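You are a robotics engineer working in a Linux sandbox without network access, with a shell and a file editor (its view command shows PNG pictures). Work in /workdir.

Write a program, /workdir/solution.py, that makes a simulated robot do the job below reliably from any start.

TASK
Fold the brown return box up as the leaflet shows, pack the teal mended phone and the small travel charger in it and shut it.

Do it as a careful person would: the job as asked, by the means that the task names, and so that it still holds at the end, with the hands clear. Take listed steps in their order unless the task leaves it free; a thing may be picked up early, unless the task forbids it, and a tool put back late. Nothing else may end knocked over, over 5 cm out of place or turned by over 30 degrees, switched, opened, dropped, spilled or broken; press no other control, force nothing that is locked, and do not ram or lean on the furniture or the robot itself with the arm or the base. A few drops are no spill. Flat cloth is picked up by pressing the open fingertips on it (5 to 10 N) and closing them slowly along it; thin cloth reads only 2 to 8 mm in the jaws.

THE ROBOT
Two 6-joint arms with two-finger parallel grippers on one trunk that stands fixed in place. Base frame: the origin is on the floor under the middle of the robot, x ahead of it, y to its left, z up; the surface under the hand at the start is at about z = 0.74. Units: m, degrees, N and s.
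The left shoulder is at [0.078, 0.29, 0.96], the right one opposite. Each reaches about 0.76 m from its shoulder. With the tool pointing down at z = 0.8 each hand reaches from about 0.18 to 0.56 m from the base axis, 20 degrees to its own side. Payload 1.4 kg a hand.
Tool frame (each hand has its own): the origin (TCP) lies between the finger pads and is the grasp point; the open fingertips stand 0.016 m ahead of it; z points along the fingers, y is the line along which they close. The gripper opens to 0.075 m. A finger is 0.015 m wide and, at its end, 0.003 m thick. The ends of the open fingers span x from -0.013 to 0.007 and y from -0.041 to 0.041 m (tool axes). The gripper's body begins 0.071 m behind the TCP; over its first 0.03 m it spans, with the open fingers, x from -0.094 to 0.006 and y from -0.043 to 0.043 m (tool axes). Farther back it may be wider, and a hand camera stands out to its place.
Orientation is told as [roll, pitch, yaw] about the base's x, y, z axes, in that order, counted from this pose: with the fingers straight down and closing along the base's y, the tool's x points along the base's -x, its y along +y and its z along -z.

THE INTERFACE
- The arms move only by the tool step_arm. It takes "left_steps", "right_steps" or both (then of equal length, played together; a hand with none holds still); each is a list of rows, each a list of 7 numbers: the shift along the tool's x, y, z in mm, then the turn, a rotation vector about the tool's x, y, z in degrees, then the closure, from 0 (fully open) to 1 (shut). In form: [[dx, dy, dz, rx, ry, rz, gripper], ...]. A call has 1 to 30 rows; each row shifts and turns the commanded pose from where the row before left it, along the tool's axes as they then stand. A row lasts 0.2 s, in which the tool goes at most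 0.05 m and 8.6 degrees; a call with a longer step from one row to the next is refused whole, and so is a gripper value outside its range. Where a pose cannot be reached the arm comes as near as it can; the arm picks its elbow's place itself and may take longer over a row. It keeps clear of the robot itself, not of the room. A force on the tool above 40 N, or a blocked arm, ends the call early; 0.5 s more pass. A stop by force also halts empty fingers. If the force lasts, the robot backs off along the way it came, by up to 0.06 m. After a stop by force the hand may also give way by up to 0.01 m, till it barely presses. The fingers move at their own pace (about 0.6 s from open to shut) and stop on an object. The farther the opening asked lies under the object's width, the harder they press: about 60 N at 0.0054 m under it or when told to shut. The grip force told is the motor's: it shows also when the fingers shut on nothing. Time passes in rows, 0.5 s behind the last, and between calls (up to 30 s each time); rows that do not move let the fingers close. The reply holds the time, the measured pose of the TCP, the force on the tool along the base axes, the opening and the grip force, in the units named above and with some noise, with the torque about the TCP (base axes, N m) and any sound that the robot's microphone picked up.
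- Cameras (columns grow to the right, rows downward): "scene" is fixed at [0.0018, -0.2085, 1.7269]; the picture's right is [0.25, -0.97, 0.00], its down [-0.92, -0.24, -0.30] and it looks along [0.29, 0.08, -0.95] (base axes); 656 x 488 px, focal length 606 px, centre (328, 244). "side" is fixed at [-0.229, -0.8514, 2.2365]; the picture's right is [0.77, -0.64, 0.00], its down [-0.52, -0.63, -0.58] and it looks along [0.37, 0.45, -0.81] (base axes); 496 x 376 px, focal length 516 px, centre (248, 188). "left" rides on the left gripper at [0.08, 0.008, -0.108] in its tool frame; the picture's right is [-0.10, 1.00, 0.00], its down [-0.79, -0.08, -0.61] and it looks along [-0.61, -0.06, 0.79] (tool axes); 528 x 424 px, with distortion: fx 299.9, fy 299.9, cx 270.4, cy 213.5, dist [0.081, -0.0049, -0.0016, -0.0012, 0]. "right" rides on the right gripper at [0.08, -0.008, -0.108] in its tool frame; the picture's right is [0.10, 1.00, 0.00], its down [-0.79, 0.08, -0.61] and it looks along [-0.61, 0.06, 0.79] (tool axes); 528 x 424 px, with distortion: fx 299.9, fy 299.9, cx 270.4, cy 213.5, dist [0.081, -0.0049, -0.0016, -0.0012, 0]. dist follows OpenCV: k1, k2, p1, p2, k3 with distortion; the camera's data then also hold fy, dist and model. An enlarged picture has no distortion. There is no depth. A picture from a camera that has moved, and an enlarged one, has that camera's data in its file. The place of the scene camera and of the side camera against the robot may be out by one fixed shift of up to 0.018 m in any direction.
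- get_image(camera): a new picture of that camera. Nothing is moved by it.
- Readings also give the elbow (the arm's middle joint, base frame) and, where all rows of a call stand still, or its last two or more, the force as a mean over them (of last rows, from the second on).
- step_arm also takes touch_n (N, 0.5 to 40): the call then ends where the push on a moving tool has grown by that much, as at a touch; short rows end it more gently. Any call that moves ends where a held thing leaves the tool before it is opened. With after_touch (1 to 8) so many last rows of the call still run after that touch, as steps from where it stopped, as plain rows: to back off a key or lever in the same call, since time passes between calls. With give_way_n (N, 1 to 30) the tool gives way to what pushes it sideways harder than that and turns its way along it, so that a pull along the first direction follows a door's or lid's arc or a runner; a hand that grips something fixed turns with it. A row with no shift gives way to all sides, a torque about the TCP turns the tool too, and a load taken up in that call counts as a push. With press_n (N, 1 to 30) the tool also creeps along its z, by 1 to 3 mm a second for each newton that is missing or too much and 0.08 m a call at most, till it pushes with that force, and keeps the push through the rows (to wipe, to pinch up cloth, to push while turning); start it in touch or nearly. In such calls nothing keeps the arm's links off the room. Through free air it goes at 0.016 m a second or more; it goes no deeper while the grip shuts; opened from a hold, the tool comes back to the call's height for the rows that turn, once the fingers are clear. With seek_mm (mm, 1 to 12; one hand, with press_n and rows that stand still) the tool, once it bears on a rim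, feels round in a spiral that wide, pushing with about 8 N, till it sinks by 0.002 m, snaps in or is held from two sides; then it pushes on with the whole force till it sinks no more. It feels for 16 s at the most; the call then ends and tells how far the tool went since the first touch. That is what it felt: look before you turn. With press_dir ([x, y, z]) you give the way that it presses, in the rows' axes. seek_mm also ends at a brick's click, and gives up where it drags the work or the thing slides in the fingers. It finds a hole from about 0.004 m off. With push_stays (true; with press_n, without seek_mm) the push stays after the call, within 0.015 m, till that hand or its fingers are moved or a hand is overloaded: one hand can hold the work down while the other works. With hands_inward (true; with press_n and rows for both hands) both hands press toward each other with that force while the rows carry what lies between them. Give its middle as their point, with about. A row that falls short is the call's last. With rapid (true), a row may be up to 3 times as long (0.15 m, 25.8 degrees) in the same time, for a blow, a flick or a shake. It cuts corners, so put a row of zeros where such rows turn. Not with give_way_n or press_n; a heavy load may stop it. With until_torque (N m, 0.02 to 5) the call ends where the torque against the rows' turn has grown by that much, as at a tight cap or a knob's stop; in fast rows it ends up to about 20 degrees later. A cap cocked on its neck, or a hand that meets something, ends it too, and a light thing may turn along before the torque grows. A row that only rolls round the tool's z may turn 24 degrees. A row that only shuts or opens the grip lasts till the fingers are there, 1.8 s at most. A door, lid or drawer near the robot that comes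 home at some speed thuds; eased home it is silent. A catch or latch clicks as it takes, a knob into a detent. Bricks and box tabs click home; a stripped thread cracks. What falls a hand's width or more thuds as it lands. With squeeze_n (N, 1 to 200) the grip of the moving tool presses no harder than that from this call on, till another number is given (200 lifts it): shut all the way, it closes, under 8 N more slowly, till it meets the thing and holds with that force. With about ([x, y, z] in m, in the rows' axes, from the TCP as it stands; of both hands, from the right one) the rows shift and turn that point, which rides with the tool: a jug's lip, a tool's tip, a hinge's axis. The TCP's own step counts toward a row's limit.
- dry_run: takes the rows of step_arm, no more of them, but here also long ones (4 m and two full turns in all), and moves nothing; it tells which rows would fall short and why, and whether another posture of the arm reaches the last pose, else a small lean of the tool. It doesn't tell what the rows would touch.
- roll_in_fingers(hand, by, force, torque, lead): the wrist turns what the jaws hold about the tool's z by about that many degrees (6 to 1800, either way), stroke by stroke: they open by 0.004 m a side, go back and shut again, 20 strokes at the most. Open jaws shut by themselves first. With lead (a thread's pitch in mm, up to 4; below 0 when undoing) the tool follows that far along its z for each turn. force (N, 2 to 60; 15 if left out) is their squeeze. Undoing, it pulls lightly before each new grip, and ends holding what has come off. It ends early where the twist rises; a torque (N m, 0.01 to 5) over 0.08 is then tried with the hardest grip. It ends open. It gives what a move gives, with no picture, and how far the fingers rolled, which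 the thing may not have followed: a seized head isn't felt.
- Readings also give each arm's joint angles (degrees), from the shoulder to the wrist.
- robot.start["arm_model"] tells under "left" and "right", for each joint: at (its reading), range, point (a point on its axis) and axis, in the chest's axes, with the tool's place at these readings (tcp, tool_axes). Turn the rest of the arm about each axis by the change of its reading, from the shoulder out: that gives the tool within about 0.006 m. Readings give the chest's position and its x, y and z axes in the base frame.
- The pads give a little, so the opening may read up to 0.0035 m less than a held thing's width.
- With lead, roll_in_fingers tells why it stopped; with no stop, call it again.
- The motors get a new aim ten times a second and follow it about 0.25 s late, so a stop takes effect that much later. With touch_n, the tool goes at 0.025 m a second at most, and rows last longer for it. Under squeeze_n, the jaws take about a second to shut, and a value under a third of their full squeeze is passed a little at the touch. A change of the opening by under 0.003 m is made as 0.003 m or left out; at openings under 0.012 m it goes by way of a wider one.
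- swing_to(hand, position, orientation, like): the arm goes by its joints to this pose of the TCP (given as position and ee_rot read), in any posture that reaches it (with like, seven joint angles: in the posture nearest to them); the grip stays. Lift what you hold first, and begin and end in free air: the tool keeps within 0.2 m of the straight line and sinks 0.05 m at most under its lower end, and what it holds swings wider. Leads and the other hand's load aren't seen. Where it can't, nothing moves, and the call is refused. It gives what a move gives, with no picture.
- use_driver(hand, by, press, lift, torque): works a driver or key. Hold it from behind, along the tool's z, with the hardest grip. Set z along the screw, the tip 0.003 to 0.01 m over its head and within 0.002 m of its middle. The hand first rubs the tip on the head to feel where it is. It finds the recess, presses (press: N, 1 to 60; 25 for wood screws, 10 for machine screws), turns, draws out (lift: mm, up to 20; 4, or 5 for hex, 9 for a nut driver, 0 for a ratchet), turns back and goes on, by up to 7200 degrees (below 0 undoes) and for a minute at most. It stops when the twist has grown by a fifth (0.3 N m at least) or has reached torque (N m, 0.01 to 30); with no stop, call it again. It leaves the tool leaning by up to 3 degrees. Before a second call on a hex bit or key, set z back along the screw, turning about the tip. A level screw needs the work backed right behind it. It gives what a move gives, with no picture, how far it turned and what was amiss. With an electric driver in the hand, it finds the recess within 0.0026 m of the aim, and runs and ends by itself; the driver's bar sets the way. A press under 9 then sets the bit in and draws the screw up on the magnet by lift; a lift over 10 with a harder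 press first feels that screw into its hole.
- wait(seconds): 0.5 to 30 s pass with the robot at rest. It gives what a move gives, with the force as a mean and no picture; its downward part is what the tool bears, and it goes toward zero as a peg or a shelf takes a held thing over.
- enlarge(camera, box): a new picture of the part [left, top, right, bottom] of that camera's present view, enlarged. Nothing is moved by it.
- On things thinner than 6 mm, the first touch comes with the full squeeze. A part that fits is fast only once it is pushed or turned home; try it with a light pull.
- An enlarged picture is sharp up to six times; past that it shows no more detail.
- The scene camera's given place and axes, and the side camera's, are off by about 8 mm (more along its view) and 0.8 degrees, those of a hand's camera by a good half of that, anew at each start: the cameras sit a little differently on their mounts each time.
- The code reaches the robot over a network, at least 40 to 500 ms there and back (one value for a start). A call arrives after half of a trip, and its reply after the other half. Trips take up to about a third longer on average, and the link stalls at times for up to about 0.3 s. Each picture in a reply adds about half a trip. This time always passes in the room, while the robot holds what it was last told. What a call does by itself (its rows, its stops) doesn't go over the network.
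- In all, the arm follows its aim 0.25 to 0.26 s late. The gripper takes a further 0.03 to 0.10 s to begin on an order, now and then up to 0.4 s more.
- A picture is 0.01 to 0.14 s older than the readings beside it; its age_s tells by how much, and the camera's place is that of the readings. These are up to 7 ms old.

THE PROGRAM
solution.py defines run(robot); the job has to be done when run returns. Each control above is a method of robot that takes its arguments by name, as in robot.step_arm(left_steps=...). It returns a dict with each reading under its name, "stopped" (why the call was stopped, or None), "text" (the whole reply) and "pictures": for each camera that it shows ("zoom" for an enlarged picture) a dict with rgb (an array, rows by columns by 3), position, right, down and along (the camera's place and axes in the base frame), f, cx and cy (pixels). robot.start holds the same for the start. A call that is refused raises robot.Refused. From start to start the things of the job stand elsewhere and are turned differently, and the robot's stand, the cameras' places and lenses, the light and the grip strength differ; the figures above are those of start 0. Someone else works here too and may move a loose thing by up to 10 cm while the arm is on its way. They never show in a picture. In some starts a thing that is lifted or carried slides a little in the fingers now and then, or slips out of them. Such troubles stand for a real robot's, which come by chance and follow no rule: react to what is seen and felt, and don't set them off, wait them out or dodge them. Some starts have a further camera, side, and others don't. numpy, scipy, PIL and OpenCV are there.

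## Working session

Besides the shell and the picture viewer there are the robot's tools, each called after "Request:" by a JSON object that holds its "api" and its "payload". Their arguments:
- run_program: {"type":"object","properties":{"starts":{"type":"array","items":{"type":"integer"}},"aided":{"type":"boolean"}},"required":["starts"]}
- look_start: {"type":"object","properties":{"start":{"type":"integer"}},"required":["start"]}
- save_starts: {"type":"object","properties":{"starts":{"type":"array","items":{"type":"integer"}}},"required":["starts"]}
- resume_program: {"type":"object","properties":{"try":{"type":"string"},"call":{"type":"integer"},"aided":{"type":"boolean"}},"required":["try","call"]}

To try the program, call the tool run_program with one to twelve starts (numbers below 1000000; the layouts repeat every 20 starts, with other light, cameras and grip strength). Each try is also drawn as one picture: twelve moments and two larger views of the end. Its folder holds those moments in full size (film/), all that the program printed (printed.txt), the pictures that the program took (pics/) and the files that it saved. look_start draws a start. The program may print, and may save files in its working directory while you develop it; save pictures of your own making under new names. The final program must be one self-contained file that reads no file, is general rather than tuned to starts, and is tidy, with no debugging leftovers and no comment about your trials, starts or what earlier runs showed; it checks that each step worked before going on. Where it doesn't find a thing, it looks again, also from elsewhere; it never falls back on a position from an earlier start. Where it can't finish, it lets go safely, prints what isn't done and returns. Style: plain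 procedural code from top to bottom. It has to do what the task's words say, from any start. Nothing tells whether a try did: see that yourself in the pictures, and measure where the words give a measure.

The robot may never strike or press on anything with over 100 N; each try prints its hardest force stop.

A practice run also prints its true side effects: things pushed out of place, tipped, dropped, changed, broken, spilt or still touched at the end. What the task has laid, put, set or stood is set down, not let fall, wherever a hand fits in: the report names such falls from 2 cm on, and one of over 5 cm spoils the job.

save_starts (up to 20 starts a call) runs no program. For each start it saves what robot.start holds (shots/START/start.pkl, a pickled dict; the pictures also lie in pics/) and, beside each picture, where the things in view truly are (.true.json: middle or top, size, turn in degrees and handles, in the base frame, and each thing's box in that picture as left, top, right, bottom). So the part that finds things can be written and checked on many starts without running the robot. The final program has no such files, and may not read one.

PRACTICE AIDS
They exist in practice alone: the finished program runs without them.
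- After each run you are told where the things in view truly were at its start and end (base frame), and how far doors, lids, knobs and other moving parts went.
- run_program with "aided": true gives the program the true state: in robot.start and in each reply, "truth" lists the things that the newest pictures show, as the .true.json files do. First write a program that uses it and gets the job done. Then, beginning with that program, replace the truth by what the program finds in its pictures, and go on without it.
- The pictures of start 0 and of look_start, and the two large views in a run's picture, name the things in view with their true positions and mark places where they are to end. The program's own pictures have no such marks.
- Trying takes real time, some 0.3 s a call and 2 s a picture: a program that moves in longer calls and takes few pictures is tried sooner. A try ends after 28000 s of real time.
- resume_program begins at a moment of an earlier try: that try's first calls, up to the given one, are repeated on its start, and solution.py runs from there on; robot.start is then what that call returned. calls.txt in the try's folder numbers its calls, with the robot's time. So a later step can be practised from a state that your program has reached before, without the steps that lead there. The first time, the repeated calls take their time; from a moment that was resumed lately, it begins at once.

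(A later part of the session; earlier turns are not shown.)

Request:
{"api": "run_program", "payload": {"starts": [27,30,25,28,31,34,22,39], "aided": true}}

```text
start 27: the program ran to its end; ended at 1180 s after 744 calls; force stops 0; side effects: none; picture: runs/160_start27/film.png
truly, at the start (base frame, m): brown return box middle [0.507, 0.18, 0.747], turned 7.0 degrees; teal mended phone middle [0.541, -0.162, 0.754], turned 64.0 degrees; brown return box inside top [0.507, 0.182, 0.749], turned 7.0 degrees; small travel charger middle [0.411, -0.083, 0.757], turned 56.0 degrees; brown return box left back ear middle [0.397, 0.247, 0.747], turned to 0.0 degrees (shut 90.0, open 0.0); brown return box left side middle [0.407, 0.167, 0.747], turned to -0.0 degrees (shut 90.0, open 0.0); brown return box left lid wing middle [0.397, 0.327, 0.747], turned to 0.0 degrees (shut 90.0, open 0.0); brown return box left front ear middle [0.418, 0.086, 0.747], turned to -0.0 degrees (shut 90.0, open 0.0); brown return box back wall middle [0.497, 0.261, 0.747], turned to 0.0 degrees (shut 90.0, open 0.0); brown return box lid middle [0.488, 0.336, 0.747], turned to -0.0 degrees (shut 90.0, open 0.0); brown return box front wall middle [0.518, 0.099, 0.747], turned to 0.0 degrees (shut 90.0, open 0.0); brown return box lid flap middle [0.479, 0.407, 0.747], turned to -0.0 degrees (shut 90.0, open 0.0); brown return box wall top middle [0.52, 0.077, 0.747], turned to 0.0 degrees (shut 90.0, open 0.0); brown return box inner wall middle [0.523, 0.054, 0.747], turned to 0.0 degrees (shut 90.0, open 0.0); brown return box right back ear middle [0.597, 0.273, 0.747], turned to 0.0 degrees (shut 90.0, open 0.0); brown return box right lid wing middle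 [0.578, 0.35, 0.747], turned to 0.0 degrees (shut 90.0, open 0.0)
truly, at the end (base frame, m): brown return box middle [0.541, 0.137, 0.747], turned 78.0 degrees; teal mended phone middle [0.541, -0.161, 0.754], turned 64.0 degrees; brown return box inside top [0.539, 0.137, 0.749], turned 78.0 degrees; small travel charger middle [0.411, -0.082, 0.757], turned 56.0 degrees; brown return box right lid wing middle [0.426, 0.255, 0.81], turned to 0.2 degrees (shut 90.0, open 0.0); brown return box lid flap middle [0.371, 0.173, 0.86], turned to 62.9 degrees (shut 90.0, open 0.0); brown return box lid middle [0.408, 0.165, 0.808], turned to 5.3 degrees (shut 90.0, open 0.0); brown return box right back ear middle [0.498, 0.206, 0.766], turned to 93.1 degrees (shut 90.0, open 0.0)
truly, parts that move: brown return box left back ear turns from 90 (shut) to 0 (open) degrees: 0 at the start, -2.7 to 172 on the way, 93.2 at the end; brown return box left side turns from 90 (shut) to 0 (open) degrees: -0 at the start, -0 to 135.9 on the way, 91 at the end; brown return box left lid wing turns from 90 (shut) to 0 (open) degrees: 0 at the start, 0 to 0.1 on the way, 0.1 at the end; brown return box left front ear turns from 90 (shut) to 0 (open) degrees: -0 at the start, -2.7 to 151.4 on the way, 89.5 at the end; brown return box back wall turns from 90 (shut) to 0 (open) degrees: 0 at the start, -0.9 to 88.8 on the way, 36.1 at the end; brown return box lid turns from 90 (shut) to 0 (open) degrees: -0 at the start, -1 to 20.4 on the way, 5.3 at the end; brown return box front wall turns from 90 (shut) to 0 (open) degrees: 0 at the start, -1.3 to 91.7 on the way, 89.4 at the end; brown return box lid flap turns from 90 (shut) to 0 (open) degrees: -0 at the start, -0 to 122.5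 on the way, 62.9 at the end
cal 0.74 3.5 [(7, 2), (7, 3)] edge 0.311 -1 0.384
40 room 520,178,7
62 lay th 490,242,93
f 2.1 r 0 f 4.9 c -2 121 first 491,245,94 Lside 40
r 0 f 3.5 c -1 161 first 491,247,95
r 0 f 3.5 c -2 205 first 491,248,95 Lside 74
f 2.1 r 58 f 0.0 c 0 256 second 492,251,94 Rside 10(22!)
f 2.1 r 58 f 5.6 c 0 316 second 494,250,93 Rside 81(81)
lag 8 338 move t 425,178,2
451 ears 425,182,2 LfrE 81(83) LbkE 93(94) RfrE 80 RbkE 93(94)
aside 22.5 f 2.5 f 2.5 >> 532 click, click 547 front 424,196,2
lag 3 569 move t 428,91,-0 ERR [-1.6 -0.4 -0.2]
612 back 427,89,-0 ERR [-1.7 -0.3 -0. ] bk 37(40) lid 12(8)
f 3.5 r 58 f 1.4 c 1 675 flap 427,93,-1 flap 56(63)
lag 11 697 move t 541,133,70
lag 7 blocked l[ 81 -18  38] w2 F[ 4 -1  4] box-2-0+1t0 | bk 37, fr 89, LfrE 90, Lside 91, lid 5, RfrE 90, Rside 89, top 79 
off slide_box:1334/until [12.7 -4.2 15.7] [-10.   73.7  27.7  69.5  -0.5   4.3] [ 0.6 -0.1  2.   0.4 -1.6 -0. ] [-0.1  1.   1.4  0.8 -0.2  0.3] 0.012
Could not move the box this time: something is in the way of the left hand
722 move t 547,133,74
lag 8 742 move t 553,134,78
Could not move the box this time: no hand can take hold of the box
743 move t 553,134,77
Could not move the box this time: no hand can take hold of the box
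744 move t 553,134,77
NOT DONE: could not move the box

start 30: the program ran to its end; ended at 331 s after 219 calls; force stops 0; side effects: none; picture: runs/160_start30/film.png
truly, at the start (base frame, m): brown return box middle [0.372, 0.291, 0.747], turned -90.0 degrees; teal mended phone middle [0.463, -0.084, 0.754], turned -86.0 degrees; brown return box inside top [0.373, 0.291, 0.749], turned -90.0 degrees; small travel charger middle [0.351, -0.008, 0.757], turned 76.0 degrees; brown return box left side middle [0.372, 0.392, 0.747], turned to -0.0 degrees (shut 90.0, open 0.0); brown return box left front ear middle [0.289, 0.392, 0.747], turned to -0.0 degrees (shut 90.0, open 0.0); brown return box front wall middle [0.29, 0.291, 0.747], turned to -0.0 degrees (shut 90.0, open 0.0); brown return box wall top middle [0.268, 0.291, 0.747], turned to 0.0 degrees (shut 90.0, open 0.0); brown return box inner wall middle [0.245, 0.291, 0.747], turned to 0.0 degrees (shut 90.0, open 0.0); brown return box left back ear middle [0.452, 0.392, 0.747], turned to 0.0 degrees (shut 90.0, open 0.0); brown return box back wall middle [0.453, 0.291, 0.747], turned to 0.0 degrees (shut 90.0, open 0.0); brown return box right side middle [0.372, 0.19, 0.747], turned to 0.0 degrees (shut 90.0, open 0.0); brown return box right front ear middle [0.29, 0.19, 0.747], turned to -0.0 degrees (shut 90.0, open 0.0); brown return box left lid wing middle [0.531, 0.382, 0.747], turned to 0.0 degrees (shut 90.0, open 0.0); brown return box right back ear middle [0.453, 0.19, 0.747], turned to 0.0 degrees (shut 90.0, open 0.0); brown return box lid middle [0.529, 0.291, 0.747], turned to 0.0 degrees (shut 90.0, open 0.0)
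truly, at the end (base frame, m): brown return box middle [0.377, 0.323, 0.747], turned -93.0 degrees; teal mended phone middle [0.463, -0.084, 0.754], turned -86.0 degrees; brown return box inside top [0.379, 0.322, 0.749], turned -93.0 degrees; small travel charger middle [0.358, -0.129, 0.757], turned 76.0 degrees; brown return box left front ear middle [0.301, 0.428, 0.747], turned to -0.0 degrees (shut 90.0, open 0.0); brown return box inner wall middle [0.25, 0.33, 0.748], turned to 0.0 degrees (shut 90.0, open 0.0); brown return box wall top middle [0.273, 0.329, 0.748], turned to -0.0 degrees (shut 90.0, open 0.0); brown return box front wall middle [0.296, 0.327, 0.748], turned to 0.0 degrees (shut 90.0, open 0.0); brown return box left side middle [0.383, 0.423, 0.747], turned to -0.6 degrees (shut 90.0, open 0.0); brown return box right front ear middle [0.289, 0.232, 0.76], turned to -0.0 degrees (shut 90.0, open 0.0); brown return box left back ear middle [0.463, 0.418, 0.747], turned to -0.0 degrees (shut 90.0, open 0.0); brown return box right side middle [0.371, 0.227, 0.761], turned to 41.8 degrees (shut 90.0, open 0.0); brown return box back wall middle [0.458, 0.318, 0.748], turned to 0.0 degrees (shut 90.0, open 0.0); brown return box right back ear middle [0.451, 0.222, 0.76], turned to -0.0 degrees (shut 90.0, open 0.0); brown return box left lid wing middle [0.542, 0.404, 0.748], turned to -0.0 degrees (shut 90.0, open 0.0); brown return box lid middle [0.534, 0.313, 0.748], turned to -0.0 degrees (shut 90.0, open 0.0)
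truly, parts that move: brown return box left side turns from 90 (shut) to 0 (open) degrees: -0 at the start, -0.6 to -0 on the way, -0.6 at the end; brown return box left front ear turns from 90 (shut) to 0 (open) degrees: -0 at the start, -0 to -0 on the way, -0 at the end; brown return box front wall turns from 90 (shut) to 0 (open) degrees: -0 at the start, -0 to 0.1 on the way, 0 at the end; brown return box wall top turns from 90 (shut) to 0 (open) degrees: 0 at the start, 0 to 0 on the way, -0 at the end; brown return box inner wall turns from 90 (shut) to 0 (open) degrees: 0 at the start, 0 to 0 on the way, 0 at the end; brown return box left back ear turns from 90 (shut) to 0 (open) degrees: 0 at the start, 0 to 0 on the way, -0 at the end; brown return box back wall turns from 90 (shut) to 0 (open) degrees: 0 at the start, -0.1 to 0.1 on the way, 0 at the end; brown return box right side turns from 90 (shut) to 0 (open) degrees: 0 at the start, 0 to 100.9 on the way, 41.8 at the end
cal 0.65 2.1 [(7, 2), (7, 7)] edge 0.357 0 0.222
64 room 376,292,-90
f 2.1 r 14 STOP turn_by_f:1094/fold_pane row 2 (right hand): the arm was blocked; the commanded pose
Could not first this time: stopped in row 2 (right hand): the arm was blocked; the commanded pose is now the measured one
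133 first 380,320,-92 Rside 50(50)
r 0 f 5.6 c -2 176 first 381,322,-93 Rside 42(41)
r 0 f 4.2 c -1 219 first 381,323,-93
NOT DONE: could not first

start 25: the program ran to its end; ended at 374 s after 238 calls; force stops 0; side effects: none; picture: runs/160_start25/film.png
truly, at the start (base frame, m): brown return box middle [0.481, 0.249, 0.747], turned 134.0 degrees; teal mended phone middle [0.525, -0.035, 0.754], turned 40.0 degrees; brown return box inside top [0.479, 0.248, 0.749], turned 134.0 degrees; small travel charger middle [0.305, -0.094, 0.757], turned -83.0 degrees; brown return box right lid wing middle [0.303, 0.202, 0.747], turned to 0.0 degrees (shut 90.0, open 0.0); brown return box right back ear middle [0.352, 0.265, 0.747], turned to 0.0 degrees (shut 90.0, open 0.0); brown return box lid middle [0.368, 0.139, 0.747], turned to 0.0 degrees (shut 90.0, open 0.0); brown return box back wall middle [0.422, 0.192, 0.747], turned to -0.0 degrees (shut 90.0, open 0.0); brown return box right side middle [0.41, 0.321, 0.747], turned to 0.0 degrees (shut 90.0, open 0.0); brown return box lid flap middle [0.317, 0.089, 0.747], turned to 0.0 degrees (shut 90.0, open 0.0); brown return box left lid wing middle [0.43, 0.072, 0.747], turned to 0.0 degrees (shut 90.0, open 0.0); brown return box left back ear middle [0.494, 0.121, 0.747], turned to 0.0 degrees (shut 90.0, open 0.0); brown return box right front ear middle [0.469, 0.379, 0.747], turned to -0.0 degrees (shut 90.0, open 0.0); brown return box front wall middle [0.539, 0.306, 0.747], turned to -0.0 degrees (shut 90.0, open 0.0); brown return box left side middle [0.551, 0.177, 0.747], turned to 0.0 degrees (shut 90.0, open 0.0); brown return box wall top middle [0.555, 0.322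, 0.747], turned to 0.0 degrees (shut 90.0, open 0.0)
truly, at the end (base frame, m): brown return box middle [0.433, 0.294, 0.747], turned 95.0 degrees; teal mended phone middle [0.525, -0.035, 0.754], turned 40.0 degrees; brown return box inside top [0.432, 0.294, 0.749], turned 95.0 degrees; small travel charger middle [0.308, -0.15, 0.757], turned -83.0 degrees; brown return box right lid wing middle [0.266, 0.371, 0.747], turned to 0.0 degrees (shut 90.0, open 0.0); brown return box right back ear middle [0.344, 0.387, 0.747], turned to -0.0 degrees (shut 90.0, open 0.0); brown return box lid middle [0.277, 0.28, 0.747], turned to -0.0 degrees (shut 90.0, open 0.0); brown return box lid flap middle [0.206, 0.274, 0.747], turned to -0.0 degrees (shut 90.0, open 0.0); brown return box right side middle [0.424, 0.395, 0.747], turned to -1.4 degrees (shut 90.0, open 0.0); brown return box back wall middle [0.352, 0.287, 0.747], turned to 0.0 degrees (shut 90.0, open 0.0); brown return box left lid wing middle [0.282, 0.189, 0.747], turned to 0.0 degrees (shut 90.0, open 0.0); brown return box right front ear middle [0.507, 0.402, 0.747], turned to -0.0 degrees (shut 90.0, open 0.0); brown return box left back ear middle [0.362, 0.191, 0.76], turned to -0.0 degrees (shut 90.0, open 0.0); brown return box front wall middle [0.514, 0.301, 0.748], turned to 0.0 degrees (shut 90.0, open 0.0); brown return box left side middle [0.442, 0.198, 0.76], turned to 39.8 degrees (shut 90.0, open 0.0); brown return box wall top middle [0.537, 0.303, 0.748], turned to -0.0 degrees (shut 90.0, open 0.0)
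truly, parts that move: brown return box right lid wing turns from 90 (shut) to 0 (open) degrees: 0 at the start, 0 to 0 on the way, 0 at the end; brown return box right back ear turns from 90 (shut) to 0 (open) degrees: 0 at the start, 0 to 0 on the way, -0 at the end; brown return box lid turns from 90 (shut) to 0 (open) degrees: 0 at the start, -0.1 to 0.1 on the way, -0 at the end; brown return box back wall turns from 90 (shut) to 0 (open) degrees: -0 at the start, -0.4 to 0.1 on the way, 0 at the end; brown return box right side turns from 90 (shut) to 0 (open) degrees: 0 at the start, -1.6 to 0 on the way, -1.4 at the end; brown return box lid flap turns from 90 (shut) to 0 (open) degrees: 0 at the start, 0 to 0 on the way, -0 at the end; brown return box left lid wing turns from 90 (shut) to 0 (open) degrees: 0 at the start, 0 to 0 on the way, 0 at the end; brown return box left back ear turns from 90 (shut) to 0 (open) degrees: 0 at the start, 0 to 0 on the way, -0 at the end
cal 1.02 3.6 [(7, 4), (7, 6)] edge 0.344 3 0.252
66 room 473,252,135
87 lay th 424,276,91
f 2.1 r 0 f 4.9 c -6 157 first 424,286,93 Lside 39(37)
r 0 f 5.6 c -6 200 first 425,293,94
r 0 f 2.8 c -3 238 first 425,296,95
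NOT DONE: could not first

start 28: the program ran to its end; ended at 1440 s after 995 calls; force stops 0; side effects: none; picture: runs/160_start28/film.png
truly, at the start (base frame, m): brown return box middle [0.536, 0.14, 0.747], turned 144.0 degrees; teal mended phone middle [0.603, -0.223, 0.754], turned 87.0 degrees; brown return box inside top [0.535, 0.139, 0.749], turned 144.0 degrees; small travel charger middle [0.392, -0.221, 0.757], turned -114.0 degrees; brown return box right front ear middle [0.502, 0.266, 0.747], turned to -0.0 degrees (shut 90.0, open 0.0); brown return box right side middle [0.454, 0.2, 0.747], turned to 0.0 degrees (shut 90.0, open 0.0); brown return box right back ear middle [0.407, 0.134, 0.747], turned to 0.0 degrees (shut 90.0, open 0.0)
truly, at the end (base frame, m): brown return box middle [0.371, 0.119, 0.747], turned -7.0 degrees; teal mended phone middle [0.371, 0.143, 0.757], turned -6.0 degrees; brown return box inside top [0.372, 0.121, 0.749], turned -7.0 degrees; small travel charger middle [0.362, 0.095, 0.76], turned 175.0 degrees; brown return box left back ear middle [0.319, 0.184, 0.767], turned to 89.3 degrees (shut 90.0, open 0.0); brown return box back wall middle [0.378, 0.181, 0.767], turned to 86.9 degrees (shut 90.0, open 0.0); brown return box left lid wing middle [0.296, 0.133, 0.77], turned to 94.2 degrees (shut 90.0, open 0.0); brown return box left side middle [0.29, 0.128, 0.767], turned to 89.6 degrees (shut 90.0, open 0.0); brown return box lid middle [0.372, 0.126, 0.784], turned to 95.2 degrees (shut 90.0, open 0.0); brown return box right back ear middle [0.437, 0.17, 0.767], turned to 89.5 degrees (shut 90.0, open 0.0)
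truly, parts that move: brown return box right front ear turns from 90 (shut) to 0 (open) degrees: -0 at the start, -11 to 151.2 on the way, 89.5 at the end; brown return box right side turns from 90 (shut) to 0 (open) degrees: 0 at the start, -1.6 to 139.5 on the way, 89.7 at the end; brown return box right back ear turns from 90 (shut) to 0 (open) degrees: 0 at the start, -11 to 167.4 on the way, 89.5 at the end; brown return box back wall turns from 90 (shut) to 0 (open) degrees: -0 at the start, -1.4 to 90.8 on the way, 86.9 at the end; brown return box right lid wing turns from 90 (shut) to 0 (open) degrees: 0 at the start, 0 to 168.5 on the way, 91.6 at the end; brown return box lid turns from 90 (shut) to 0 (open) degrees: -0 at the start, -1.3 to 95.2 on the way, 95.2 at the end; brown return box front wall turns from 90 (shut) to 0 (open) degrees: -0 at the start, -0.5 to 91.7 on the way, 89.4 at the end; brown return box wall top turns from 90 (shut) to 0 (open) degrees: -0 at the start, -0.2 to 98.3 on the way, 78.5 at the end
cal 0.65 2.3 [(7, 3), (7, 3)] edge 0.214 0 0.327
40 room 536,137,144
62 lay th m94/100 421,137,91
f 1.4 r 28 f 4.9 c -5 136 first 423,143,92 ERR [-1.7 -1.2 -0.5] Lside 81
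f 2.1 r 58 f 4.9 c 0 201 second m92/100 424,139,91 ERR [-1.7 -3.9  0. ] Rside 76(82)
lag 6 223 move t 382,141,2
333 ears 383,144,2 LfrE 82(83) LbkE 92(93) RfrE 81 RbkE 92(92)
aside 15 f 2.5 f 2.5 >> 417 click, click 432 front 385,156,3
lag 2 452 move t 372,38,0
497 back 370,38,0 bk 46(42)
f 4.2 r 58 f 1.4 c 1 568 flap 370,39,-0 flap 56(64!)
lag 4 592 move t 516,82,90 ERR [-2.5  0.2 -0.2] flap 56(64!)
f 7.0 [ the other arm] r 50 f 2.1 c 0 696 left w 521,88,92 flap 56(64!) Lwing 94
f 5.6 r 58 f 1.4 c 1 797 right  526,85,90 flap 56(64!) Rwing 94(92)
lag 6 821 move t 376,109,-6 flap 54(64!)
887 phone 376,110,-6 flap 54(64!)
charger 0.03 [-5.7 -4.   0. ] 0.33
925 charge 376,110,-6 flap 54(64!)
995 lid 371,117,-7 bk 88(87) lid 92(95) flap 86

start 31: the program ran to its end; ended at 1447 s after 1045 calls; force stops 0; side effects: none; picture: runs/160_start31/film.png
truly, at the start (base frame, m): brown return box middle [0.503, 0.169, 0.747], turned -93.0 degrees; teal mended phone middle [0.51, -0.158, 0.754], turned 116.0 degrees; brown return box inside top [0.504, 0.169, 0.749], turned -93.0 degrees; small travel charger middle [0.405, -0.106, 0.757], turned 83.0 degrees; brown return box left front ear middle [0.426, 0.274, 0.747], turned to -0.0 degrees (shut 90.0, open 0.0); brown return box inner wall middle [0.376, 0.176, 0.747], turned to 0.0 degrees (shut 90.0, open 0.0); brown return box left side middle [0.508, 0.27, 0.747], turned to 0.0 degrees (shut 90.0, open 0.0); brown return box wall top middle [0.399, 0.175, 0.747], turned to 0.0 degrees (shut 90.0, open 0.0); brown return box front wall middle [0.421, 0.174, 0.747], turned to -0.0 degrees (shut 90.0, open 0.0)
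truly, at the end (base frame, m): brown return box middle [0.368, 0.112, 0.747], turned -7.0 degrees; teal mended phone middle [0.368, 0.132, 0.757], turned -6.0 degrees; brown return box inside top [0.368, 0.113, 0.749], turned -7.0 degrees; small travel charger middle [0.369, 0.082, 0.76], turned -6.0 degrees; brown return box left back ear middle [0.316, 0.177, 0.767], turned to 89.2 degrees (shut 90.0, open 0.0); brown return box back wall middle [0.376, 0.174, 0.767], turned to 86.7 degrees (shut 90.0, open 0.0); brown return box left lid wing middle [0.293, 0.125, 0.773], turned to 91.8 degrees (shut 90.0, open 0.0); brown return box left side middle [0.287, 0.121, 0.767], turned to 89.7 degrees (shut 90.0, open 0.0); brown return box lid middle [0.369, 0.119, 0.787], turned to 92.8 degrees (shut 90.0, open 0.0); brown return box right back ear middle [0.434, 0.163, 0.767], turned to 89.2 degrees (shut 90.0, open 0.0)
truly, parts that move: brown return box left front ear turns from 90 (shut) to 0 (open) degrees: -0 at the start, -1.4 to 154.5 on the way, 89.5 at the end; brown return box inner wall turns from 90 (shut) to 0 (open) degrees: 0 at the start, 0 to 108.8 on the way, 100.1 at the end; brown return box left side turns from 90 (shut) to 0 (open) degrees: 0 at the start, -3.2 to 134.7 on the way, 89.7 at the end; brown return box wall top turns from 90 (shut) to 0 (open) degrees: 0 at the start, -0.2 to 98.3 on the way, 78.6 at the end; brown return box front wall turns from 90 (shut) to 0 (open) degrees: -0 at the start, -1 to 91.8 on the way, 89.4 at the end; brown return box right front ear turns from 90 (shut) to 0 (open) degrees: -0 at the start, -2.4 to 151.3 on the way, 89.5 at the end; brown return box right side turns from 90 (shut) to 0 (open)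 degrees: 0 at the start, 0 to 135.6 on the way, 89.6 at the end; brown return box back wall turns from 90 (shut) to 0 (open) degrees: -0 at the start, -1.7 to 90.9 on the way, 86.7 at the end
cal 0.89 3.4 [(7, 3), (7, 5)] edge 0.305 -3 0.325
40 room 497,172,-93
62 lay th 379,224,-97
f 1.4 r 28 f 2.1 c -1 123 first 381,228,-97 Rside 75(75)
f 2.1 r 58 f 0.0 c -3 173 second 388,221,-97
f 2.1 r 58 f 1.4 c -2 229 second 393,216,-96 Lside 72(71)
lag 6 250 move t 378,175,-3
[e robot's body] 351 ears 380,176,-3 LfrE 83(85) LbkE 92(92) RfrE 80 RbkE 93(93)
aside 15 f 3.2 f 3.2 >> 446 click, click 461 front 379,190,-3
lag 3 481 move t 356,92,-3
525 back 357,90,-4 bk 43(42)
f 6.3 [ the other arm] r 50 f 0.0 c 0 590 flap 356,92,-5
f 4.9 [ the other arm] r 50 f 2.1 c 0 665 flap 357,95,-6 flap 61(66)
lag 6 689 move t 509,134,90
f 6.3 [ the other arm] r 50 f 1.4 c 0 788 left w 513,140,92 Lwing 90
f 4.9 r 58 f 1.4 c 2 880 right  517,137,91 Rwing 93(92)
lag 7 904 move t 362,114,-6
943 phone 362,114,-7
975 charge 362,114,-7
SHORT track:345/shut_lid ['left row 2 (row 2:  meet the other arm;  0.004 m and 2.0)']
SHORT track:345/shut_lid ['left row 1 (row 1:  meet the other arm;  0.007 m and 4.0)']
1045 lid 362,114,-7 bk 88(87) lid 92(93) flap 86

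start 34: the program ran to its end; ended at 603 s after 339 calls; force stops 4, the hardest at 43 N; side effects: none; picture: runs/160_start34/film.png
truly, at the start (base frame, m): brown return box middle [0.516, 0.102, 0.747], turned 113.0 degrees; teal mended phone middle [0.485, -0.292, 0.754], turned -117.0 degrees; brown return box inside top [0.515, 0.102, 0.749], turned 113.0 degrees; small travel charger middle [0.33, -0.169, 0.757], turned 27.0 degrees; brown return box right back ear middle [0.403, 0.164, 0.747], turned to 0.0 degrees (shut 90.0, open 0.0); brown return box right side middle [0.477, 0.196, 0.747], turned to 0.0 degrees (shut 90.0, open 0.0); brown return box right lid wing middle [0.334, 0.125, 0.747], turned to 0.0 degrees (shut 90.0, open 0.0); brown return box right front ear middle [0.553, 0.227, 0.747], turned to -0.0 degrees (shut 90.0, open 0.0); brown return box back wall middle [0.441, 0.071, 0.747], turned to -0.0 degrees (shut 90.0, open 0.0); brown return box lid middle [0.371, 0.042, 0.747], turned to 0.0 degrees (shut 90.0, open 0.0)
truly, at the end (base frame, m): brown return box middle [0.401, 0.115, 0.748], turned 7.0 degrees; teal mended phone middle [0.485, -0.292, 0.754], turned -117.0 degrees; brown return box inside top [0.401, 0.117, 0.749], turned 7.0 degrees; small travel charger middle [0.33, -0.169, 0.757], turned 27.0 degrees; brown return box lid flap middle [0.374, 0.342, 0.745], turned to -0.0 degrees (shut 90.0, open 0.0); brown return box left lid wing middle [0.292, 0.263, 0.746], turned to 0.0 degrees (shut 90.0, open 0.0); brown return box lid middle [0.383, 0.271, 0.746], turned to -0.6 degrees (shut 90.0, open 0.0); brown return box left back ear middle [0.305, 0.185, 0.766], turned to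 -1.3 degrees (shut 90.0, open 0.0); brown return box right lid wing middle [0.473, 0.285, 0.746], turned to 0.0 degrees (shut 90.0, open 0.0); brown return box back wall middle [0.392, 0.196, 0.747], turned to -0.3 degrees (shut 90.0, open 0.0); brown return box right back ear middle [0.477, 0.205, 0.767], turned to -7.2 degrees (shut 90.0, open 0.0); brown return box left side middle [0.315, 0.105, 0.766], turned to 73.1 degrees (shut 90.0, open 0.0)
truly, parts that move: brown return box right back ear turns from 90 (shut) to 0 (open) degrees: 0 at the start, -20.4 to 0 on the way, -7.2 at the end; brown return box right side turns from 90 (shut) to 0 (open) degrees: 0 at the start, -1.8 to 143.5 on the way, 84.9 at the end; brown return box right lid wing turns from 90 (shut) to 0 (open) degrees: 0 at the start, 0 to 0 on the way, 0 at the end; brown return box right front ear turns from 90 (shut) to 0 (open) degrees: -0 at the start, -20.5 to -0 on the way, -7.2 at the end; brown return box back wall turns from 90 (shut) to 0 (open) degrees: -0 at the start, -0.6 to 0.2 on the way, -0.3 at the end; brown return box lid turns from 90 (shut) to 0 (open) degrees: 0 at the start, -0.6 to 0.1 on the way, -0.6 at the end; brown return box lid flap turns from 90 (shut) to 0 (open) degrees: 0 at the start, 0 to 0 on the way, -0 at the end; brown return box left back ear turns from 90 (shut) to 0 (open) degrees: 0 at the start, -1.4 to 0 on the way, -1.3 at the end
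cal 1.92 13.9 [(5, 2), (7, 2)] edge 0.185 4 0.261
40 room 515,99,112
62 lay th 442,111,95
f 2.1 r 28 f 6.3 c -12 138 first 447,126,95 Lside 72
f 3.5 r 58 Could not second this time: a crease does not yield
215 second 451,119,91 ERR [-0.6 -1.6  0.1] Rside 83(85) RfrE 0(-7!) RbkE 0(-7!)
lag 7 STOP set_grip:402/slide_box row 1 (left hand): the force on the tool passed its limit a
Could not move the box this time: stopped in row 1 (left hand): the force on the tool passed its limit at 40 N (the readings are from after the stop); the commanded pose is now the measured one
253 move t 400,113,7 RbkE 0(-7!)
STOP fold_ear:1436/fold_ears row 1 (left hand): the force on the tool passed its limit a
Could not ears this time: stopped in row 1 (left hand): the force on the tool passed its limit at 43 N (the readings are from after the stop); the commanded pose is now the measured one
281 ears 400,113,7 RbkE 0(-7!)
STOP fold_ear:1436/fold_ears row 6 (left hand): the force on the tool passed its limit a
Could not ears this time: stopped in row 6 (left hand): the force on the tool passed its limit at 40 N (the readings are from after the stop); the commanded pose is now the measured one
310 ears 400,113,7 RbkE 0(-7!)
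STOP fold_ear:1436/fold_ears row 6 (left hand): the force on the tool passed its limit a
Could not ears this time: stopped in row 6 (left hand): the force on the tool passed its limit at 40 N (the readings are from after the stop); the commanded pose is now the measured one
339 ears m96/100 400,113,7 RbkE 0(-7!)
NOT DONE: could not ears

start 22: the program ran to its end; ended at 408 s after 245 calls; force stops 0; side effects: none; picture: runs/160_start22/film.png
truly, at the start (base frame, m): brown return box middle [0.51, 0.247, 0.747], turned 135.0 degrees; teal mended phone middle [0.472, -0.142, 0.754], turned -161.0 degrees; brown return box inside top [0.509, 0.246, 0.749], turned 135.0 degrees; small travel charger middle [0.411, -0.047, 0.757], turned -152.0 degrees; brown return box right lid wing middle [0.332, 0.199, 0.747], turned to 0.0 degrees (shut 90.0, open 0.0); brown return box right back ear middle [0.382, 0.262, 0.747], turned to 0.0 degrees (shut 90.0, open 0.0); brown return box lid middle [0.398, 0.136, 0.747], turned to 0.0 degrees (shut 90.0, open 0.0); brown return box back wall middle [0.452, 0.19, 0.747], turned to -0.0 degrees (shut 90.0, open 0.0); brown return box right side middle [0.439, 0.319, 0.747], turned to 0.0 degrees (shut 90.0, open 0.0); brown return box lid flap middle [0.347, 0.086, 0.747], turned to 0.0 degrees (shut 90.0, open 0.0); brown return box left lid wing middle [0.46, 0.07, 0.747], turned to 0.0 degrees (shut 90.0, open 0.0); brown return box right front ear middle [0.498, 0.377, 0.747], turned to -0.0 degrees (shut 90.0, open 0.0); brown return box left back ear middle [0.523, 0.118, 0.747], turned to 0.0 degrees (shut 90.0, open 0.0); brown return box front wall middle [0.568, 0.304, 0.747], turned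 to -0.0 degrees (shut 90.0, open 0.0); brown return box left side middle [0.581, 0.175, 0.747], turned to 0.0 degrees (shut 90.0, open 0.0); brown return box wall top middle [0.584, 0.32, 0.747], turned to 0.0 degrees (shut 90.0, open 0.0)
truly, at the end (base frame, m): brown return box middle [0.426, 0.282, 0.747], turned 92.0 degrees; teal mended phone middle [0.472, -0.143, 0.754], turned -161.0 degrees; brown return box inside top [0.424, 0.282, 0.749], turned 92.0 degrees; small travel charger middle [0.337, -0.147, 0.757], turned -152.0 degrees; brown return box right lid wing middle [0.263, 0.368, 0.747], turned to 0.0 degrees (shut 90.0, open 0.0); brown return box right back ear middle [0.342, 0.381, 0.747], turned to -0.0 degrees (shut 90.0, open 0.0); brown return box lid flap middle [0.197, 0.275, 0.747], turned to -0.0 degrees (shut 90.0, open 0.0); brown return box lid middle [0.269, 0.277, 0.747], turned to -0.1 degrees (shut 90.0, open 0.0); brown return box right side middle [0.423, 0.383, 0.747], turned to -1.4 degrees (shut 90.0, open 0.0); brown return box back wall middle [0.345, 0.28, 0.748], turned to 0.0 degrees (shut 90.0, open 0.0); brown return box left lid wing middle [0.269, 0.186, 0.747], turned to 0.0 degrees (shut 90.0, open 0.0); brown return box left back ear middle [0.348, 0.184, 0.761], turned to -0.0 degrees (shut 90.0, open 0.0); brown return box right front ear middle [0.505, 0.386, 0.747], turned to -0.0 degrees (shut 90.0, open 0.0); brown return box left side middle [0.429, 0.187, 0.761], turned to 43.3 degrees (shut 90.0, open 0.0); brown return box front wall middle [0.507, 0.285, 0.748], turned to 0.0 degrees (shut 90.0, open 0.0); brown return box wall top middle [0.53, 0.286, 0.748], turned to -0.0 degrees (shut 90.0, open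 0.0)
truly, parts that move: brown return box right lid wing turns from 90 (shut) to 0 (open) degrees: 0 at the start, 0 to 0 on the way, 0 at the end; brown return box right back ear turns from 90 (shut) to 0 (open) degrees: 0 at the start, 0 to 0 on the way, -0 at the end; brown return box lid turns from 90 (shut) to 0 (open) degrees: 0 at the start, -0.4 to 0.1 on the way, -0.1 at the end; brown return box back wall turns from 90 (shut) to 0 (open) degrees: -0 at the start, -0.5 to 0.2 on the way, 0 at the end; brown return box right side turns from 90 (shut) to 0 (open) degrees: 0 at the start, -1.6 to 0 on the way, -1.4 at the end; brown return box lid flap turns from 90 (shut) to 0 (open) degrees: 0 at the start, 0 to 0 on the way, -0 at the end; brown return box left lid wing turns from 90 (shut) to 0 (open) degrees: 0 at the start, 0 to 0 on the way, 0 at the end; brown return box right front ear turns from 90 (shut) to 0 (open) degrees: -0 at the start, -0 to -0 on the way, -0 at the end
cal 0.8 2.8 [(7, 4), (6, 5)] edge 0.343 0 0.295
64 room 507,250,135
86 lay th 421,269,89
f 2.1 r 14 f 3.5 c -4 149 first 421,275,90 Lside 51(48)
r 0 Could not first this time: a crease does not yield
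200 first 422,282,91
r 0 f 4.9 c -3 245 first 423,284,92 Lside 46(43)
NOT DONE: could not first

start 39: the program ran to its end; ended at 1156 s after 749 calls; force stops 0; side effects: none; picture: runs/160_start39/film.png
truly, at the start (base frame, m): brown return box middle [0.487, 0.169, 0.747], turned -20.0 degrees; teal mended phone middle [0.529, -0.157, 0.754], turned 62.0 degrees; brown return box inside top [0.488, 0.17, 0.749], turned -20.0 degrees; small travel charger middle [0.493, -0.052, 0.757], turned 148.0 degrees; brown return box left side middle [0.392, 0.203, 0.747], turned to 0.0 degrees (shut 90.0, open 0.0); brown return box left front ear middle [0.364, 0.125, 0.747], turned to 0.0 degrees (shut 90.0, open 0.0); brown return box left back ear middle [0.419, 0.278, 0.747], turned to 0.0 degrees (shut 90.0, open 0.0); brown return box front wall middle [0.46, 0.092, 0.747], turned to 0.0 degrees (shut 90.0, open 0.0); brown return box wall top middle [0.452, 0.071, 0.747], turned to 0.0 degrees (shut 90.0, open 0.0); brown return box back wall middle [0.515, 0.245, 0.747], turned to 0.0 degrees (shut 90.0, open 0.0); brown return box left lid wing middle [0.455, 0.35, 0.747], turned to 0.0 degrees (shut 90.0, open 0.0); brown return box inner wall middle [0.445, 0.049, 0.747], turned to 0.0 degrees (shut 90.0, open 0.0); brown return box lid middle [0.54, 0.317, 0.747], turned to -0.0 degrees (shut 90.0, open 0.0); brown return box right side middle [0.583, 0.135, 0.747], turned to -0.0 degrees (shut 90.0, open 0.0); brown return box right front ear middle [0.555, 0.057, 0.747], turned to -0.0 degrees (shut 90.0, open 0.0); brown return box right back ear middle [0.609, 0.211, 0.747], turned to 0.0 degrees (shut 90.0, open 0.0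)
truly, at the end (base frame, m): brown return box middle [0.38, 0.091, 0.747], turned -5.0 degrees; teal mended phone middle [0.529, -0.156, 0.754], turned 62.0 degrees; brown return box inside top [0.38, 0.093, 0.749], turned -5.0 degrees; small travel charger middle [0.493, -0.051, 0.757], turned 148.0 degrees; brown return box lid flap middle [0.398, 0.28, 0.854], turned to 15.7 degrees (shut 90.0, open 0.0); brown return box left lid wing middle [0.302, 0.238, 0.808], turned to -0.0 degrees (shut 90.0, open 0.0); brown return box lid middle [0.393, 0.227, 0.806], turned to 1.7 degrees (shut 90.0, open 0.0); brown return box left back ear middle [0.326, 0.154, 0.767], turned to 90.8 degrees (shut 90.0, open 0.0); brown return box right lid wing middle [0.484, 0.221, 0.808], turned to 0.1 degrees (shut 90.0, open 0.0); brown return box back wall middle [0.387, 0.168, 0.759], turned to 36.9 degrees (shut 90.0, open 0.0); brown return box left side middle [0.298, 0.099, 0.767], turned to 88.8 degrees (shut 90.0, open 0.0); brown return box right back ear middle [0.445, 0.143, 0.767], turned to 91.7 degrees (shut 90.0, open 0.0)
truly, parts that move: brown return box left side turns from 90 (shut) to 0 (open) degrees: 0 at the start, -2.4 to 134.2 on the way, 88.8 at the end; brown return box left front ear turns from 90 (shut) to 0 (open) degrees: 0 at the start, -0.2 to 155 on the way, 89.5 at the end; brown return box left back ear turns from 90 (shut) to 0 (open) degrees: 0 at the start, -0.2 to 168.4 on the way, 90.8 at the end; brown return box front wall turns from 90 (shut) to 0 (open) degrees: 0 at the start, -0.7 to 91.6 on the way, 89.4 at the end; brown return box wall top turns from 90 (shut) to 0 (open) degrees: 0 at the start, -0.2 to 98.3 on the way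, 78.3 at the end; brown return box back wall turns from 90 (shut) to 0 (open) degrees: 0 at the start, -0.7 to 90.7 on the way, 36.9 at the end; brown return box left lid wing turns from 90 (shut) to 0 (open) degrees: 0 at the start, 0 to 0 on the way, -0 at the end; brown return box inner wall turns from 90 (shut) to 0 (open) degrees: 0 at the start, 0 to 109.1 on the way, 100.5 at the end
cal 0.7 2.3 [(7, 2), (7, 3)] edge 0.313 -3 0.344
40 room 485,173,-19
60 lay th 398,233,-94
f 2.1 r 28 f 2.8 c -4 123 first 400,239,-94 Rside 70(71)
f 1.4 blocked l[-89   7  10] w0 F[-1 -2  0] box+4+4+1t0 | Lside 6, Rside 71 
off fold_pane:1145/raise_sid [  5.6 -16.    2.1] [24.1 58.8 82.6 59.  47.3 29.6] [-0.1  0.6 -0.5  1.1  2.7 -0.4] [ 2.5  0.1 -0.1  0.6 -1.5  0.1] 0.012
Could not second this time: something is in the way of the left hand
175 second 405,236,-94
f 2.1 r 58 f 0.7 c -3 230 second 410,229,-93 Lside 73(72)
lag 5 253 move t 389,172,-4
363 ears 391,174,-4 LfrE 84(86) LbkE 90(92) RfrE 80 RbkE 91(92)
aside 15 f 3.9 f 3.9 SHORT ease_off:359/press_tab ['left row 3 (row 3:  meet the other arm;  0.031 m and 6.0)']
Could not front this time: a hand could not get to its place
>> 466 click, click SHORT clear_han:1181/until ['left row 1 (row 1:  meet the other arm;  0.023 m and 2.0)']
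SHORT clear_han:1181/until ['left row 1 (row 1:  meet the other arm;  0.026 m and 2.0)']
480 front m45/100 390,272,-2 ERR [ 0.1 83.9  1. ] fr 4(89!) top 1(80!) inner 1(99!) Lside 92(88) LfrE 0(90!) Rside 83 RfrE 1
481 front 388,189,-3 ERR [-2.   0.8 -0.5] fr 120(89!) top 1(80!) inner 42(99!) Lside 90(88) LfrE 122(90!) Rside 86 RfrE 124
482 front 389,189,-3 fr 118(89!) top 1(80!) inner 28(99!) Lside 90(88) LfrE 118(90!) Rside 86 RfrE 120
498 tabs 389,189,-3 fr 118(89!) top 1(80!) inner 28(99!) LfrE 118(90!)
lag 4 518 move t 378,90,-3 ERR [-2.4  0.2 -0.2]
562 back 378,88,-4 ERR [-1.8 -0.8 -0.7] bk 42(42)
f 6.3 r 58 f 0.0 c 1 628 flap 378,91,-5 flap 4(16!)
f 5.6 r 58 f 0.0 c 1 690 flap 377,93,-5 ERR [-1.9  0.3 -1. ] flap 14(17)
f 4.2 r 58 f 0.0 c 1 749 flap 377,94,-5 ERR [-2.   0.5 -1.1]
NOT DONE: could not flap
```

```bash
cd /workdir; for s in 28 31; do grep -vE " w[0-9]+ \[|let go|snag" runs/160_start$s/trace.txt | sed -e 's/  */ /g' | awk '/rocked/{printf "\n"; next} {split($0,a,"true "); split(a[2],b," "); if (b[1]>=95) printf "%s/%s:%s%s ", $2,$3,b[1],b[2]}'; done; echo; grep -E " w[0-9]+ \[|let go" runs/160_start31/trace.txt | tail -n 14 | sed -e 's/[LR]back ear [0-9]*,*//g; s/[LR]wing [0-9]*,*//g; s/  */ /g' | cut -c1-120; sed -n '/^def use_view/,/^def find_board/p' src/b_see.py | head -120
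```

```text
12/0.0:97r15 12/0.0:101r15 12/0.7:101r15 13/1.4:101r16 13/1.4:106r16 14/2.1:115r15 19/2.1:136r15 25/2.1:166r14 26/2.1:172r14 
14/0.0:106r16 14/0.0:108r16 15/0.7:110r16 15/0.7:114r16 17/1.4:120r16 20/1.4:139r16 23/1.4:154r15 26/1.4:168r16 


15/1.4:104r18 21/1.4:137r16 26/1.4:172r16 
19/1.4:123r19 23/1.4:151r17 26/1.4:172r19 
1013 w36 [ 10.5 -18.1 113.8] [ 0.5 -6.1 1.8] F [-2.8 0.8 1.4] box+1-2-0t0 flap 81, lid 38, back 91
1015 w36 [ 12.3 -24.9 102. ] [ 2.3 -2.1 2.5] F [-3. 0.2 2.7] box+1-2-0t0 flap 86, lid 46, back 91
1017 w35 [ 13.4 -31.2 87.5] [3.4 0.3 2.2] F [-1.6 1.1 1.5] box+1-2-0t0 flap 91, lid 55, back 90
1019 w35 [ 13.3 -31.1 79.4] [ 3.3 -0.5 1.4] F [-2.7 1.2 1.5] box+1-2-0t0 flap 92, lid 65, back 85
1021 w35 [ 12.9 -25.8 73.6] [2.9 3.5 3.5] F [-2.1 -0.3 2.1] box+0-1-0t0 flap 103, lid 70, back 83
1023 w23 [ 13.6 -22.4 80.6] [3.6 2. 8.2] F [ 1.4 -2.8 0.8] box+0-0-0t0 flap 122, lid 65, back 84
1025 w23 [ 12.9 -28.8 66.9] [ 2.9 -0.4 4.4] F [-1.3 0.7 1.4] box+0-0-0t0 flap 119, lid 75, back 84
1027 w23 [ 12.3 -33.3 52.1] [ 2.3 -1.9 -0.3] F [-2.2 2.5 1.8] box+0-0-0t0 flap 117, lid 83, back 86
1029 w25 [ 13.6 -35.3 60. ] [ 3.6 -0.8 7.1] F [ 2.1 -1.7 1.2] box+1+0-0t0 flap 100, lid 79, back 86
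1031 w28 [ 13.4 -36. 59.8] [3.4 1.1 5.7] F [ 2.5 -1.6 1.9] box+0-0-0t0 flap 90, lid 81, back 85
1033 w28 [ 6.2 -34.8 46.8] [-3.8 6.7 -3.9] F [ 3. -0.7 1.5] box+0+1-0t0 flap 88, lid 90, back 86
1035 w28 [ 4.6 -39.6 37.9] [-5.4 5. -5.8] F [1.3 1.3 4.3] box+0+1-0t0 flap 88, lid 92, back 91
1037 w28 [ 3.9 -39.5 36.9] [-6.1 5.1 -6.8] F [1.7 1.2 9.1] box+0+1-0t0 flap 88, lid 93, back 91
let go l[ 12 -42 77] w28 F[ 1 0 -1] box+0+1-0t0 | bk 87, fr 89, LfrE 90, Lside 90, lid 93, flap 86, RfrE 90, Rside 90, t
def use_view(picture, reaches=(30, 20, 10, 5, 3, 3)):
    """Add a picture of the flat blank to what the calibration goes by."""
    fit = fit_blank(picture, S["box"], reaches)
    if fit is None:
        return False
    hand = picture.get("hand")
    view = dict(seen=fit[0], weight=np.linalg.cholesky(np.linalg.inv(fit[1] + VIEW_NOISE)).T, spell=len(S["spells"]) - 1)
    if hand:
        S[hand]["views"].append(dict(view, q=picture["q"], side=picture["side"]))
        apexes = find_apexes(picture) if picture["width"] > 0.074 else None
        if apexes is not None:
            S[hand]["apexes"].append(apexes)
            S[hand]["lens"] = {k: picture[k] for k in ("f", "fy", "cx", "cy", "dist") if k in picture}
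    else:
        S["scene_views"].append(dict(view, pose=camera_frame(picture)))
    return True


def calibrate():
    """Find the errors of both arms and of the cameras, and the blank's places, that explain all views best."""
    def unpack(x):
        fixes = {hand: FIX_GUESS + FIX_SPREAD * x[18 * i:18 * i + 18] for i, hand in enumerate(HANDS)}
        return fixes, SCENE_SPREAD * x[36:42], [lying(*p) for p in x[42:].reshape(-1, 3) * 0.01]

    def misfit(view, camera, box):
        D = inv(view["seen"]) @ inv(camera) @ box
        return view["weight"] @ np.r_[D[:3, 3], cv2.Rodrigues(D[:3, :3])[0].ravel()]

    def misfits(x):
        fixes, scene, boxes = unpack(x)
        out = [misfit(v, v["pose"] @ nudge(scene), boxes[v["spell"]]) for v in S["scene_views"]]
        for hand in HANDS:
            out += [misfit(v, hand_camera(hand, v["q"], v["side"], fixes[hand]), boxes[v["spell"]]) for v in S[hand]["views"]]
            if S[hand]["apexes"]:
                X = carry(inv(S[hand]["mount"] @ nudge(fixes[hand][12:])), [APEX * (1, -1, 1), APEX])
                out.append((pixels(S[hand]["lens"], X) - np.median(S[hand]["apexes"], 0)).ravel() / 0.4)
        return np.concatenate(out + [x[:42]])

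    start = np.r_[S["errors"], np.ravel([(*T[:2, 3], yaw_of(T)) for T in S["spells"]]) * 100]
    result = least_squares(misfits, start, loss="soft_l1", f_scale=2.0, xtol=1e-5, ftol=1e-4, max_nfev=25)
    fixes, S["scene_fix"], S["spells"] = unpack(result.x)
    S["errors"], S["box"] = result.x[:42], S["spells"][-1]
    S["scene"]["pose"] = camera_frame(S["scene"]) @ nudge(S["scene_fix"])
    for hand in HANDS:
        S[hand]["fix"] = fixes[hand]
    return result.fun


def viewpoint(hand, target, R, distance):
    """The fingertips' pose from which the hand camera has the target just ahead of the fingers."""
    return frame(R, target - R @ (S[hand]["mount"][:3, 3] + distance * unit([-0.38, 0, 0.92])))


def park(hand):
    return frame(tool(-UP, [-1, 0, 0]), (0.22, 0.46 if hand == "left" else -0.46, 0.96))
```

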